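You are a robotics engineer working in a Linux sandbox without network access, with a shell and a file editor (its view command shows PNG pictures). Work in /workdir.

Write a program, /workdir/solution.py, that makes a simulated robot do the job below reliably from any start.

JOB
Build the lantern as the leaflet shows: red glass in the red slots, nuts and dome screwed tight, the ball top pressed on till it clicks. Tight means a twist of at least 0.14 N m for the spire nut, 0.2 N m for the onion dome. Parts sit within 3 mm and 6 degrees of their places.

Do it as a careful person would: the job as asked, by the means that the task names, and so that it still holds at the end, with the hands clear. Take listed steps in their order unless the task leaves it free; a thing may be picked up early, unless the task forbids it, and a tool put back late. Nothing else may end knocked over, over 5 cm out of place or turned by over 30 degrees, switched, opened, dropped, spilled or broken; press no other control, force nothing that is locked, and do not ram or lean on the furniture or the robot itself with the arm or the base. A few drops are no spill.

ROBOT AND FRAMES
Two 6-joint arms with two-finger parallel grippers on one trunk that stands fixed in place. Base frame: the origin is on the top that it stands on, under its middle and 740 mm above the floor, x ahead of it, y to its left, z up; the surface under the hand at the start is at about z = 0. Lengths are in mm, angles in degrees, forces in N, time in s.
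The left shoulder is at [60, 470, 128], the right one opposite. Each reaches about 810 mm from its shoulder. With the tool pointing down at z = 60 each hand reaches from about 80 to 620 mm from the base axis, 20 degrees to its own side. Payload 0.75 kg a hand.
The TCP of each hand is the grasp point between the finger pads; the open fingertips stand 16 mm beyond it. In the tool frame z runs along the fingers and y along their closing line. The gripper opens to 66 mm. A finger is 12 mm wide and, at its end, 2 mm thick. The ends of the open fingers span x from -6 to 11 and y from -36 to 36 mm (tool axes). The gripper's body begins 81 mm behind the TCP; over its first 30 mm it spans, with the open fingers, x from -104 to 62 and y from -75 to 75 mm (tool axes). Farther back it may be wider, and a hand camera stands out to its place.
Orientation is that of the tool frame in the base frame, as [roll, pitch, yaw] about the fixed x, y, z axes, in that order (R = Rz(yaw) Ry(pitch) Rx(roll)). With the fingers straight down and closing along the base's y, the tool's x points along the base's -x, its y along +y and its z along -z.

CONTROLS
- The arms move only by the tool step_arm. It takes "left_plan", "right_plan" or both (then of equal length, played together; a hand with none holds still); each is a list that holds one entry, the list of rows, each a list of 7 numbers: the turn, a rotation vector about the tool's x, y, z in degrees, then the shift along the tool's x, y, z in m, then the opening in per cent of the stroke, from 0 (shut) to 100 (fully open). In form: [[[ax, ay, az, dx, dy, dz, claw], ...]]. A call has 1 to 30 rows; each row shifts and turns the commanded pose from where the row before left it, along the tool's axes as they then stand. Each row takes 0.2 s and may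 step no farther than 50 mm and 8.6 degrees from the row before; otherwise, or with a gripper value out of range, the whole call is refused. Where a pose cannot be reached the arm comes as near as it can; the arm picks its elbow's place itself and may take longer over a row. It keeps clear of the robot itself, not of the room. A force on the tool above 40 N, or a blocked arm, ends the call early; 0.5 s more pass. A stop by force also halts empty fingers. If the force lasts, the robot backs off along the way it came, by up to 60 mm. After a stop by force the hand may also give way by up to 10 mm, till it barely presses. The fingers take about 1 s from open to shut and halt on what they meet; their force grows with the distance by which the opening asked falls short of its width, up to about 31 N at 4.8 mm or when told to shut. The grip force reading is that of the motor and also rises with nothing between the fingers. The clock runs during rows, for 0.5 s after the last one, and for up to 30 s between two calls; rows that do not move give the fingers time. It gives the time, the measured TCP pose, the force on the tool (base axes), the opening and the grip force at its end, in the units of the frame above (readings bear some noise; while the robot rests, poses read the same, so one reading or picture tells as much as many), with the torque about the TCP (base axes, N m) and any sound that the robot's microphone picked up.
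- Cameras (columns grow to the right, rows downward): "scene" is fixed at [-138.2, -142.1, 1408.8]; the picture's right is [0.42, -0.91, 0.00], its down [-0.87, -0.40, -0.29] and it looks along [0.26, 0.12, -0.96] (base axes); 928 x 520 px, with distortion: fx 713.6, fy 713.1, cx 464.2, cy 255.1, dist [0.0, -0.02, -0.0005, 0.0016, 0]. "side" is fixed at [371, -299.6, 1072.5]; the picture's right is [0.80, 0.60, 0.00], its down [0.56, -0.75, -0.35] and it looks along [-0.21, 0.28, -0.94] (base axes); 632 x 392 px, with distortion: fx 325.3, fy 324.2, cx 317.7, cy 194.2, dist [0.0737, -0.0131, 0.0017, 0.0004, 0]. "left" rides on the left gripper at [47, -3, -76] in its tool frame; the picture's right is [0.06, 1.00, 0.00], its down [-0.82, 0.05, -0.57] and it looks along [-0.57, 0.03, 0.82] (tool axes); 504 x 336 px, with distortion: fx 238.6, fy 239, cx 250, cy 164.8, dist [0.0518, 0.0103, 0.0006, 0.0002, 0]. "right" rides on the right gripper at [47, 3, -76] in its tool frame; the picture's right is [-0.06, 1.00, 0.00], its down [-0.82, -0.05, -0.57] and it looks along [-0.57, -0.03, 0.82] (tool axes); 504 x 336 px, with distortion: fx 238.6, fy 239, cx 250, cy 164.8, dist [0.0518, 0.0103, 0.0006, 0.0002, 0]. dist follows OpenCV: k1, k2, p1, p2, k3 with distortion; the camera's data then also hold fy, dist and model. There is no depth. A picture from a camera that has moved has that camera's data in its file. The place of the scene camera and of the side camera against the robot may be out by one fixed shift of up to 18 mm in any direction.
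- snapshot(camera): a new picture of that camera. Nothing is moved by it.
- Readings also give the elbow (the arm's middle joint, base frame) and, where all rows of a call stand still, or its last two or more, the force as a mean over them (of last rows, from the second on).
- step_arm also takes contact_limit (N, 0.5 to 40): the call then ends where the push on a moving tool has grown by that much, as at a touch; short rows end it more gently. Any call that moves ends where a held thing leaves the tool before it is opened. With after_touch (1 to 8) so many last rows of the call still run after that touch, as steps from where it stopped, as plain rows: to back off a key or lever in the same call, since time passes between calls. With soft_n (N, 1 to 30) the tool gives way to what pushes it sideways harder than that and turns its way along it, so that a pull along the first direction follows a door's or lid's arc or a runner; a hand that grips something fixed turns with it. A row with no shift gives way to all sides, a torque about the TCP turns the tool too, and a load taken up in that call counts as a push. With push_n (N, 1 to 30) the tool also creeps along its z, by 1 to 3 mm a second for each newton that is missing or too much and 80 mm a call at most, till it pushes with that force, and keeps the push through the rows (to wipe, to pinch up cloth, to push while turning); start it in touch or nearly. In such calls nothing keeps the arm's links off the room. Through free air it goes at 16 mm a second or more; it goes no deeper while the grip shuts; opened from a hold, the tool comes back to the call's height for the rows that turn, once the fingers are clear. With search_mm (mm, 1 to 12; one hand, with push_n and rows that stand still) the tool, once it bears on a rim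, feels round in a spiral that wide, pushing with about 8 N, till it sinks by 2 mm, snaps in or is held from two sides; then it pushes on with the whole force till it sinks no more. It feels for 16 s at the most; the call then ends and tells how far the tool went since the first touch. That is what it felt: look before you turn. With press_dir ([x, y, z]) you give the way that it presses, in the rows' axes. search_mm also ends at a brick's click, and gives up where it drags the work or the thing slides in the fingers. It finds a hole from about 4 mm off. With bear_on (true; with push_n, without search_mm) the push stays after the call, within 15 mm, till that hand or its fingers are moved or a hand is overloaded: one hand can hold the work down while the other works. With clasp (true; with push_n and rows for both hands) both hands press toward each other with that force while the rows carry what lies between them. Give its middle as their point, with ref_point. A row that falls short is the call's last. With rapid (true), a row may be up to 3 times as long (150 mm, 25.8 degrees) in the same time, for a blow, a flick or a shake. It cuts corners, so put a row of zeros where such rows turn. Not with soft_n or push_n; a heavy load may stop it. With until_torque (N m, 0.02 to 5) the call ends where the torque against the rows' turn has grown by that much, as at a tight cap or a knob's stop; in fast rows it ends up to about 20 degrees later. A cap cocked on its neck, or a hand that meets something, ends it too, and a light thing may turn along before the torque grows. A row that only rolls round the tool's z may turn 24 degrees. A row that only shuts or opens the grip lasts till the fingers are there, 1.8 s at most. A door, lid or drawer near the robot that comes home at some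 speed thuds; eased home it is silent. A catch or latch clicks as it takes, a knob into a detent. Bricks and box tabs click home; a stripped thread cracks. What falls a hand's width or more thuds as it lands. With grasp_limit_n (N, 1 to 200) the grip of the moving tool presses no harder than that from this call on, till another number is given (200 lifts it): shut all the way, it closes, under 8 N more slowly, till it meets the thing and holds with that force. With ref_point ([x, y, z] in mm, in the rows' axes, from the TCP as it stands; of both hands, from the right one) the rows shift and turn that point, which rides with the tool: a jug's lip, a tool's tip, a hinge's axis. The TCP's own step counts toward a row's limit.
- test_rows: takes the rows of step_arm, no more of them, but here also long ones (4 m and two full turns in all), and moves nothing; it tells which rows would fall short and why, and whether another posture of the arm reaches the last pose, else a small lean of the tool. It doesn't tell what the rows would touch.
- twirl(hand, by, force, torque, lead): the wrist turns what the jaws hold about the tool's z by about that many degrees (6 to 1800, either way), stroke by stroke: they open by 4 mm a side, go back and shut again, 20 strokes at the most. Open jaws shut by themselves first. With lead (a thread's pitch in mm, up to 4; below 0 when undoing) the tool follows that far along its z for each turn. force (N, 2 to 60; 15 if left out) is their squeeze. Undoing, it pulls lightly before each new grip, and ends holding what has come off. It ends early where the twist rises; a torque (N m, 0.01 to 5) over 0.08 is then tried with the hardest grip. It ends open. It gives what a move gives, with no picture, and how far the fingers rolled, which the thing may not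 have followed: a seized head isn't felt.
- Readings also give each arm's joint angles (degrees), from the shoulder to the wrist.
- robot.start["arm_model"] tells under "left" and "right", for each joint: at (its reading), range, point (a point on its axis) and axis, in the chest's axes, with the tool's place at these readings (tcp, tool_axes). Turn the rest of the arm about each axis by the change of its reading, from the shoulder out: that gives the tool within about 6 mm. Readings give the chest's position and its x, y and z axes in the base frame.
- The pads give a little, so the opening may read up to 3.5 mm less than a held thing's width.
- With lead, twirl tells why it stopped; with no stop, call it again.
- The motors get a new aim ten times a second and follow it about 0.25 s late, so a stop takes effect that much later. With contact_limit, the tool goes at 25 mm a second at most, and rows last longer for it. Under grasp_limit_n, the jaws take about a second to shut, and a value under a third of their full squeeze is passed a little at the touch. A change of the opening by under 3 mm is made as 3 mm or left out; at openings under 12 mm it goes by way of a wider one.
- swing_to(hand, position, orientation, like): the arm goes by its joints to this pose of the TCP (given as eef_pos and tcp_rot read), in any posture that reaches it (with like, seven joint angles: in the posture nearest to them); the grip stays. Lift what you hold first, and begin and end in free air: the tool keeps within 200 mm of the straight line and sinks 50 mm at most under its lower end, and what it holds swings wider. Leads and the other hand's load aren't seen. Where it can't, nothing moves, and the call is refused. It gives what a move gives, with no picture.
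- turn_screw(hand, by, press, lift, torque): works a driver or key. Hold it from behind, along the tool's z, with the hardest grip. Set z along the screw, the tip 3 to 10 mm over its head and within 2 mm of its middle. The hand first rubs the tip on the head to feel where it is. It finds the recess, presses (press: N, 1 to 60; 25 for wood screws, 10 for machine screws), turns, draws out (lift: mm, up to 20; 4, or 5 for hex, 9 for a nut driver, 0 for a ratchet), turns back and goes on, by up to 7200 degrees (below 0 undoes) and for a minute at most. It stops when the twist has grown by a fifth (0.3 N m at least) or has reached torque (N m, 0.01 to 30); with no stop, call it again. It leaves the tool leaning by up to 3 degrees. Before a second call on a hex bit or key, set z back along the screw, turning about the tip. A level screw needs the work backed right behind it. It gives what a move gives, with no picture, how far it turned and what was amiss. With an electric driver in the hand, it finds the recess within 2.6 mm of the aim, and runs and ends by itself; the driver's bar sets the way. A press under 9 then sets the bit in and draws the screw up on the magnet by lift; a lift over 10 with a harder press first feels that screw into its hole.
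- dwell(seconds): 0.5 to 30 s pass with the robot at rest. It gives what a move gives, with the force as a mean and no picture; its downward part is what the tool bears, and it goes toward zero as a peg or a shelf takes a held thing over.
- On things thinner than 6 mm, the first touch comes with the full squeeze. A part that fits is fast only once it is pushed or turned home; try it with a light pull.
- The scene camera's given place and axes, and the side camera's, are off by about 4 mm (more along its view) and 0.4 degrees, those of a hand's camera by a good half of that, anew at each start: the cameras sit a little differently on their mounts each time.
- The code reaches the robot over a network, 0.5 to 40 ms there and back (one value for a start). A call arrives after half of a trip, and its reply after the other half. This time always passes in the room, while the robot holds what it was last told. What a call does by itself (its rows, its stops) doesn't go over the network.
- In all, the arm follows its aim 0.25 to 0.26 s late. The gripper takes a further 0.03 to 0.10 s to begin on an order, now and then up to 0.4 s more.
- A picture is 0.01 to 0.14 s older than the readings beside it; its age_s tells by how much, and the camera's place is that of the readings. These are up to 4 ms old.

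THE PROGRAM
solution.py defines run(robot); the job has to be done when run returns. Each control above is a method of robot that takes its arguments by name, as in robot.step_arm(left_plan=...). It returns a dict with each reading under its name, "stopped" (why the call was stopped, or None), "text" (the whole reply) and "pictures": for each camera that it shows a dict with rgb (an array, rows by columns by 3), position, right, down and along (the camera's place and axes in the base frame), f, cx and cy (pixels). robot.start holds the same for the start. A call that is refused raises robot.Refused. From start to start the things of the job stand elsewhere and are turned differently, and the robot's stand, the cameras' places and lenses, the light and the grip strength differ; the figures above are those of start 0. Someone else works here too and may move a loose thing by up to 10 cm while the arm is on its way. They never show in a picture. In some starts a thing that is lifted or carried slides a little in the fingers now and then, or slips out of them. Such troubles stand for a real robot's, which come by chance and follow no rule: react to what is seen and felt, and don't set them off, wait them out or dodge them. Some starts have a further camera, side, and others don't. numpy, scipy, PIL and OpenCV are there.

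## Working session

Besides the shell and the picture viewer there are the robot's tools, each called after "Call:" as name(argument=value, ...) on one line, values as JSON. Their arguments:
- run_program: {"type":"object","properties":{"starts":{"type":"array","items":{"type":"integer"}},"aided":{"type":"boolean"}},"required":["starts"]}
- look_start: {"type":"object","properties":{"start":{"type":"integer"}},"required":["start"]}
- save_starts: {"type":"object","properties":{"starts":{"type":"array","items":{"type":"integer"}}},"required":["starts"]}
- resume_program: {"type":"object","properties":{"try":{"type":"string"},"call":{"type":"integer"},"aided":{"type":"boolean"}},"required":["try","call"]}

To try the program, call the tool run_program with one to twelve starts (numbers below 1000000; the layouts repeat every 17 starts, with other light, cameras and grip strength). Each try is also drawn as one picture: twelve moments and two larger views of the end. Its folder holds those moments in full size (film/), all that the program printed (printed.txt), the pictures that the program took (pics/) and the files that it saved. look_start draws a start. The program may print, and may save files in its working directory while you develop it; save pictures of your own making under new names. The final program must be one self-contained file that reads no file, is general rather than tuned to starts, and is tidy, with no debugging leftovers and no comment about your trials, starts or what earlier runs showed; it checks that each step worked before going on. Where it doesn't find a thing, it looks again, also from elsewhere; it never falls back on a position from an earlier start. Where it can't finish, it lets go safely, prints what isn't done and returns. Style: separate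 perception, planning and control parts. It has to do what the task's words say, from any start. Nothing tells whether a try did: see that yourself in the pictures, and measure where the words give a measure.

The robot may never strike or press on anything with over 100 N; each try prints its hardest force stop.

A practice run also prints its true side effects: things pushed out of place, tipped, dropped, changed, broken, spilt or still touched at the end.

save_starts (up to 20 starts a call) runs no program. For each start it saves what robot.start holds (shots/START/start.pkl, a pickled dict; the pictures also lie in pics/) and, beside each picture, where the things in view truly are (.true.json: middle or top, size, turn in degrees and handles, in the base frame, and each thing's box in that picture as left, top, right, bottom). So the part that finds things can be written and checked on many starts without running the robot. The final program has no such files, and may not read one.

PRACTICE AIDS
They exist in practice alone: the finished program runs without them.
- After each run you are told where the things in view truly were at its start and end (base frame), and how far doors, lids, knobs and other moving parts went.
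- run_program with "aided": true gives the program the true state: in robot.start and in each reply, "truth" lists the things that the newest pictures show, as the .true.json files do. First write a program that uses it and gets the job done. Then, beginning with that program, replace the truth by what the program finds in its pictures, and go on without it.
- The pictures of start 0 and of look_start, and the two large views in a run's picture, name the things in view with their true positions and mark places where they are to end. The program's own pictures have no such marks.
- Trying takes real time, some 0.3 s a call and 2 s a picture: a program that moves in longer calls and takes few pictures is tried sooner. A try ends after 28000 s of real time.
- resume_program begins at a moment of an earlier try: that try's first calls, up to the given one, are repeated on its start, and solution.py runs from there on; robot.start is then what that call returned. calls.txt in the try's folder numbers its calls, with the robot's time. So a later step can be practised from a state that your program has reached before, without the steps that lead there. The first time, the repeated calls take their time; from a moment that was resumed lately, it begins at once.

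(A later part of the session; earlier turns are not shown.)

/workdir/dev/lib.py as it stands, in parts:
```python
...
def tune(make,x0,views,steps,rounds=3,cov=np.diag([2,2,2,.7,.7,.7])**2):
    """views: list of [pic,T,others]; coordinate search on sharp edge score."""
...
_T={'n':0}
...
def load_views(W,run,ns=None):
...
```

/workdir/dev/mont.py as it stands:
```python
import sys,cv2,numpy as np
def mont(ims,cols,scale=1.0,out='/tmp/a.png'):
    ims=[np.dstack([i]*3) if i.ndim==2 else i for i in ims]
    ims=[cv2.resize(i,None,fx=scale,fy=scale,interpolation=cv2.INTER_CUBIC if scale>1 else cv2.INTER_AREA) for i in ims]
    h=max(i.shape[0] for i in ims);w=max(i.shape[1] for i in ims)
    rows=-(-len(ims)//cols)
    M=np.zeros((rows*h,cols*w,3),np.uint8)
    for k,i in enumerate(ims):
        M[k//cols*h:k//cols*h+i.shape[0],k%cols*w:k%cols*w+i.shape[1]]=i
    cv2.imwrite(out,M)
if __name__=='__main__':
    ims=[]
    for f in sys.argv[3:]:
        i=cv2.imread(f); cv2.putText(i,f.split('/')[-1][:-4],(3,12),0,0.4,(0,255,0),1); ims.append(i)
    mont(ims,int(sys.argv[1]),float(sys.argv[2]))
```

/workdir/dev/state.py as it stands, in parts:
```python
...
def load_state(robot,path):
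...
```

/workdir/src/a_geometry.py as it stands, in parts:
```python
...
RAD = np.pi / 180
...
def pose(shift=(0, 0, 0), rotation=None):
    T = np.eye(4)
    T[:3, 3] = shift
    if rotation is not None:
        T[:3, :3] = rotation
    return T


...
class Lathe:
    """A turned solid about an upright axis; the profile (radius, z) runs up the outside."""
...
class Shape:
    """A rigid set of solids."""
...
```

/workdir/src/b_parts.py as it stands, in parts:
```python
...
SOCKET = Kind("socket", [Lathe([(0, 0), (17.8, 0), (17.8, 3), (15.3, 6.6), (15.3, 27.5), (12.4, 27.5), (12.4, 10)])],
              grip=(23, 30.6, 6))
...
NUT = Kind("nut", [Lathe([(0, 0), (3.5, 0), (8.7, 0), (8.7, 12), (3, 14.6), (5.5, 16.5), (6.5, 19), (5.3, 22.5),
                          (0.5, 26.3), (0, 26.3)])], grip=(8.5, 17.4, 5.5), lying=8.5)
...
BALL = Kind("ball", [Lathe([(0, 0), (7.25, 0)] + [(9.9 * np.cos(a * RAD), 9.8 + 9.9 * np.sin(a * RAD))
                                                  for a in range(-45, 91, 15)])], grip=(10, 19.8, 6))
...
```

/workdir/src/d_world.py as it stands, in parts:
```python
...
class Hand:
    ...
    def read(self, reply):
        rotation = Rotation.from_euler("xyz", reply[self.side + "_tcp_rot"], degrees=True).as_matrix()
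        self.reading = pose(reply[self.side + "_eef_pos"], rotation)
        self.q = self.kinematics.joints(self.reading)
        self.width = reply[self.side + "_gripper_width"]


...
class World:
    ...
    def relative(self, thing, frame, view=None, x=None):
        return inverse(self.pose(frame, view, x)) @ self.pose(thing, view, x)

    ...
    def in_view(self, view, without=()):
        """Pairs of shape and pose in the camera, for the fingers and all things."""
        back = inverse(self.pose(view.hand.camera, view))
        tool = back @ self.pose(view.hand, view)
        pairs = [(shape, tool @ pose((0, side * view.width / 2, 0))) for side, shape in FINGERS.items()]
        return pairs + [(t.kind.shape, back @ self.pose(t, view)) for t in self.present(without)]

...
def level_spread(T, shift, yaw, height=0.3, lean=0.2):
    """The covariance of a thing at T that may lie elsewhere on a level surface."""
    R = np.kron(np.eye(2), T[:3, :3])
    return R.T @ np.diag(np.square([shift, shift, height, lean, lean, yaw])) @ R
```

View /tmp/a.png

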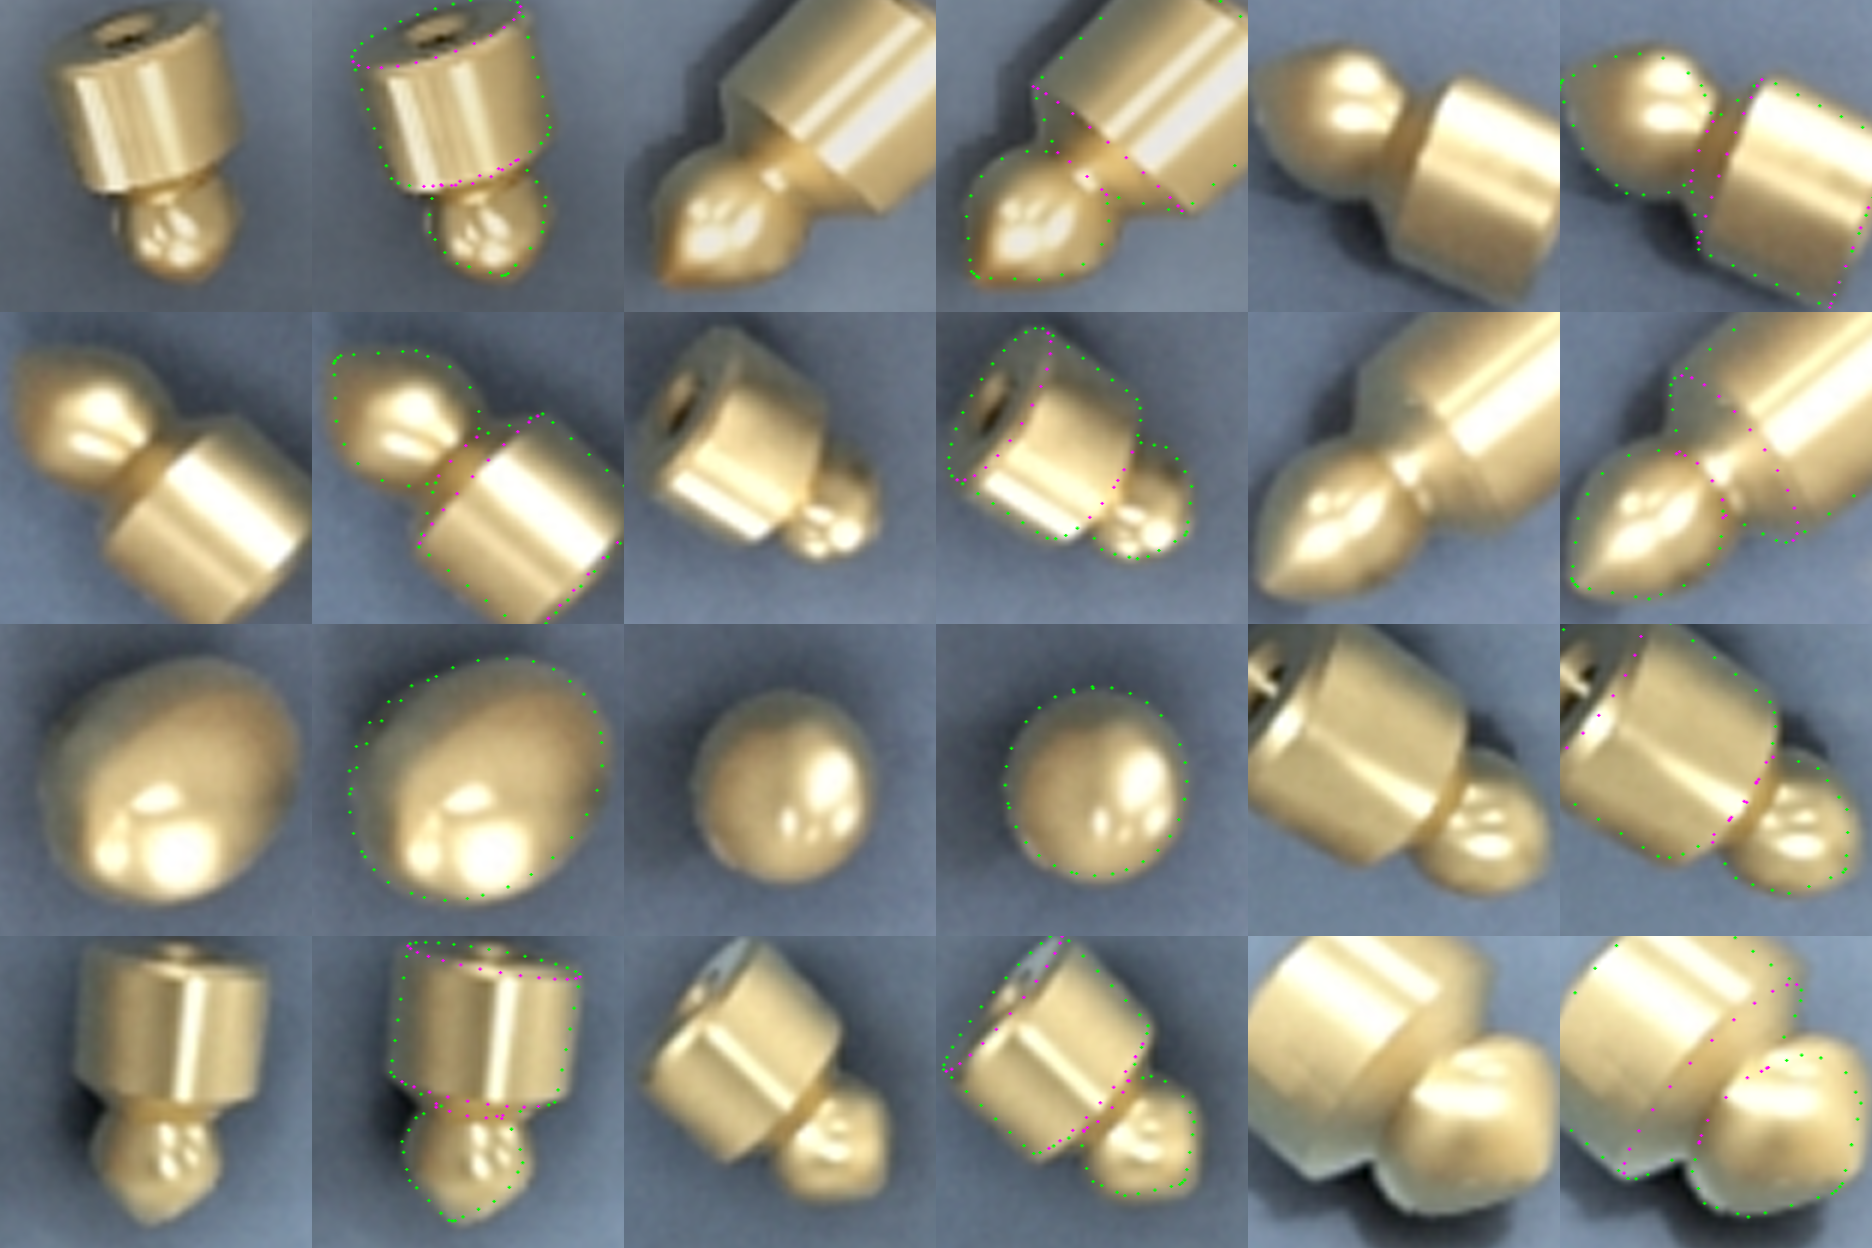

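```bash
cd /workdir/dev; export OMP_NUM_THREADS=1 OPENBLAS_NUM_THREADS=1; cat > t19.py <<'E'
from lib import *
import re
def gather(kind,state,runs,lim=999):
    out=[]
    for run in runs:
        L,ex=load_state(None,f'/workdir/runs/{run}/state_{state}.pkl'); W=L.world
        txt=open(f'/workdir/runs/{run}/printed.txt').read()
        ns=[int(n) for n in re.findall(rf'fit (\d+) {kind.name} ',txt) if int(n)<=_T['n']+lim]; V=load_views(W,run,ns)
        for n in ns:
            v=V[n]; t=min([t for t in W.things if t.kind is kind],key=lambda t:np.linalg.norm(W.relative(t,v.hand.camera,v)[:3,3]-(0,0,120)))
            T=W.relative(t,v.hand.camera,v); out.append([v.picture,T,W.in_view(v,[t]),level_spread(W.pose(t),1.5,4,.7,.5)])
    return out
runs=('007_start0','007_start2','007_start5')
def nut(r,h,zn,rn,zb,rb,zs,rs,top): return Shape([Lathe([(0,0),(3.3,0),(r,0),(r,h),(rn,zn),(.8*rb,(zn+zb)/2-.3),(rb,zb),(rs,zs),(.4,top),(0,top)])])
V=gather(NUT,'found',runs); print(len(V))
tune(nut,dict(r=8.8,h=12,zn=14.6,rn=3.3,zb=19,rb=6.5,zs=22.5,rs=5.3,top=27),V,dict(r=.4,h=.6,zn=.8,rn=.6,zb=1,rb=.4,zs=1,rs=.5,top=1),4)
def ball(r,zc): return Shape([Lathe([(0,0),(7.25,0)]+[(r*np.cos(a*RAD),zc+r*np.sin(a*RAD)) for a in range(-45,91,15)])])
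V=gather(BALL,'found',runs); print(len(V))
tune(ball,dict(r=9.9,zc=9.8),V,dict(r=.4,zc=.8),3)
def sock(rf,hf,r,zc,h,ri): return Shape([Lathe([(0,0),(rf,0),(rf,hf),(r,zc),(r,h),(ri,h),(ri,12)])])
V=gather(SOCKET,'found',runs,8); print(len(V))
tune(sock,dict(rf=17.8,hf=3,r=15.3,zc=6.6,h=28,ri=12.4),V,dict(rf=.4,hf=.8,r=.3,zc=1,h=.6,ri=.4),3)
E
python3 t19.py
```

```text
Traceback (most recent call last):
  File "/workdir/dev/t19.py", line 15, in <module>
    V=gather(NUT,'found',runs); print(len(V))
  File "/workdir/dev/t19.py", line 8, in gather
    ns=[int(n) for n in re.findall(rf'fit (\d+) {kind.name} ',txt) if int(n)<=_T['n']+lim]; V=load_views(W,run,ns)
                                                                              ^^
NameError: name '_T' is not defined
```

```bash
cd /workdir/dev; export OMP_NUM_THREADS=1 OPENBLAS_NUM_THREADS=1; sed -i 's/^from lib import \*/from lib import *\nfrom lib import _T/' t19.py; python3 t19.py
```

```text
18
{'r': 9.04, 'h': 11.73, 'zn': 15.0, 'rn': 3.84, 'zb': 20.0, 'rb': 6.1, 'zs': 22.57, 'rs': 5.38, 'top': 26.35} 0.562
{'r': 9.04, 'h': 11.63, 'zn': 14.83, 'rn': 4.05, 'zb': 19.62, 'rb': 6.06, 'zs': 22.2, 'rs': 5.46, 'top': 26.43} 0.564
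{'r': 9.05, 'h': 11.61, 'zn': 15.06, 'rn': 3.74, 'zb': 19.11, 'rb': 6.02, 'zs': 22.02, 'rs': 5.52, 'top': 26.48} 0.567
{'r': 9.05, 'h': 11.59, 'zn': 15.15, 'rn': 3.96, 'zb': 19.12, 'rb': 6.11, 'zs': 21.93, 'rs': 5.63, 'top': 26.53} 0.568
6
{'r': 9.84, 'zc': 9.78} 0.688
{'r': 9.78, 'zc': 9.21} 0.694
{'r': 9.79, 'zc': 8.8} 0.686
10
{'rf': 17.97, 'hf': 2.62, 'r': 15.39, 'zc': 7.6, 'h': 27.4, 'ri': 12.41} 0.825
{'rf': 18.03, 'hf': 2.85, 'r': 15.39, 'zc': 8.31, 'h': 26.97, 'ri': 12.44} 0.832
{'rf': 18.1, 'hf': 2.44, 'r': 15.44, 'zc': 8.82, 'h': 26.66, 'ri': 12.46} 0.837
```

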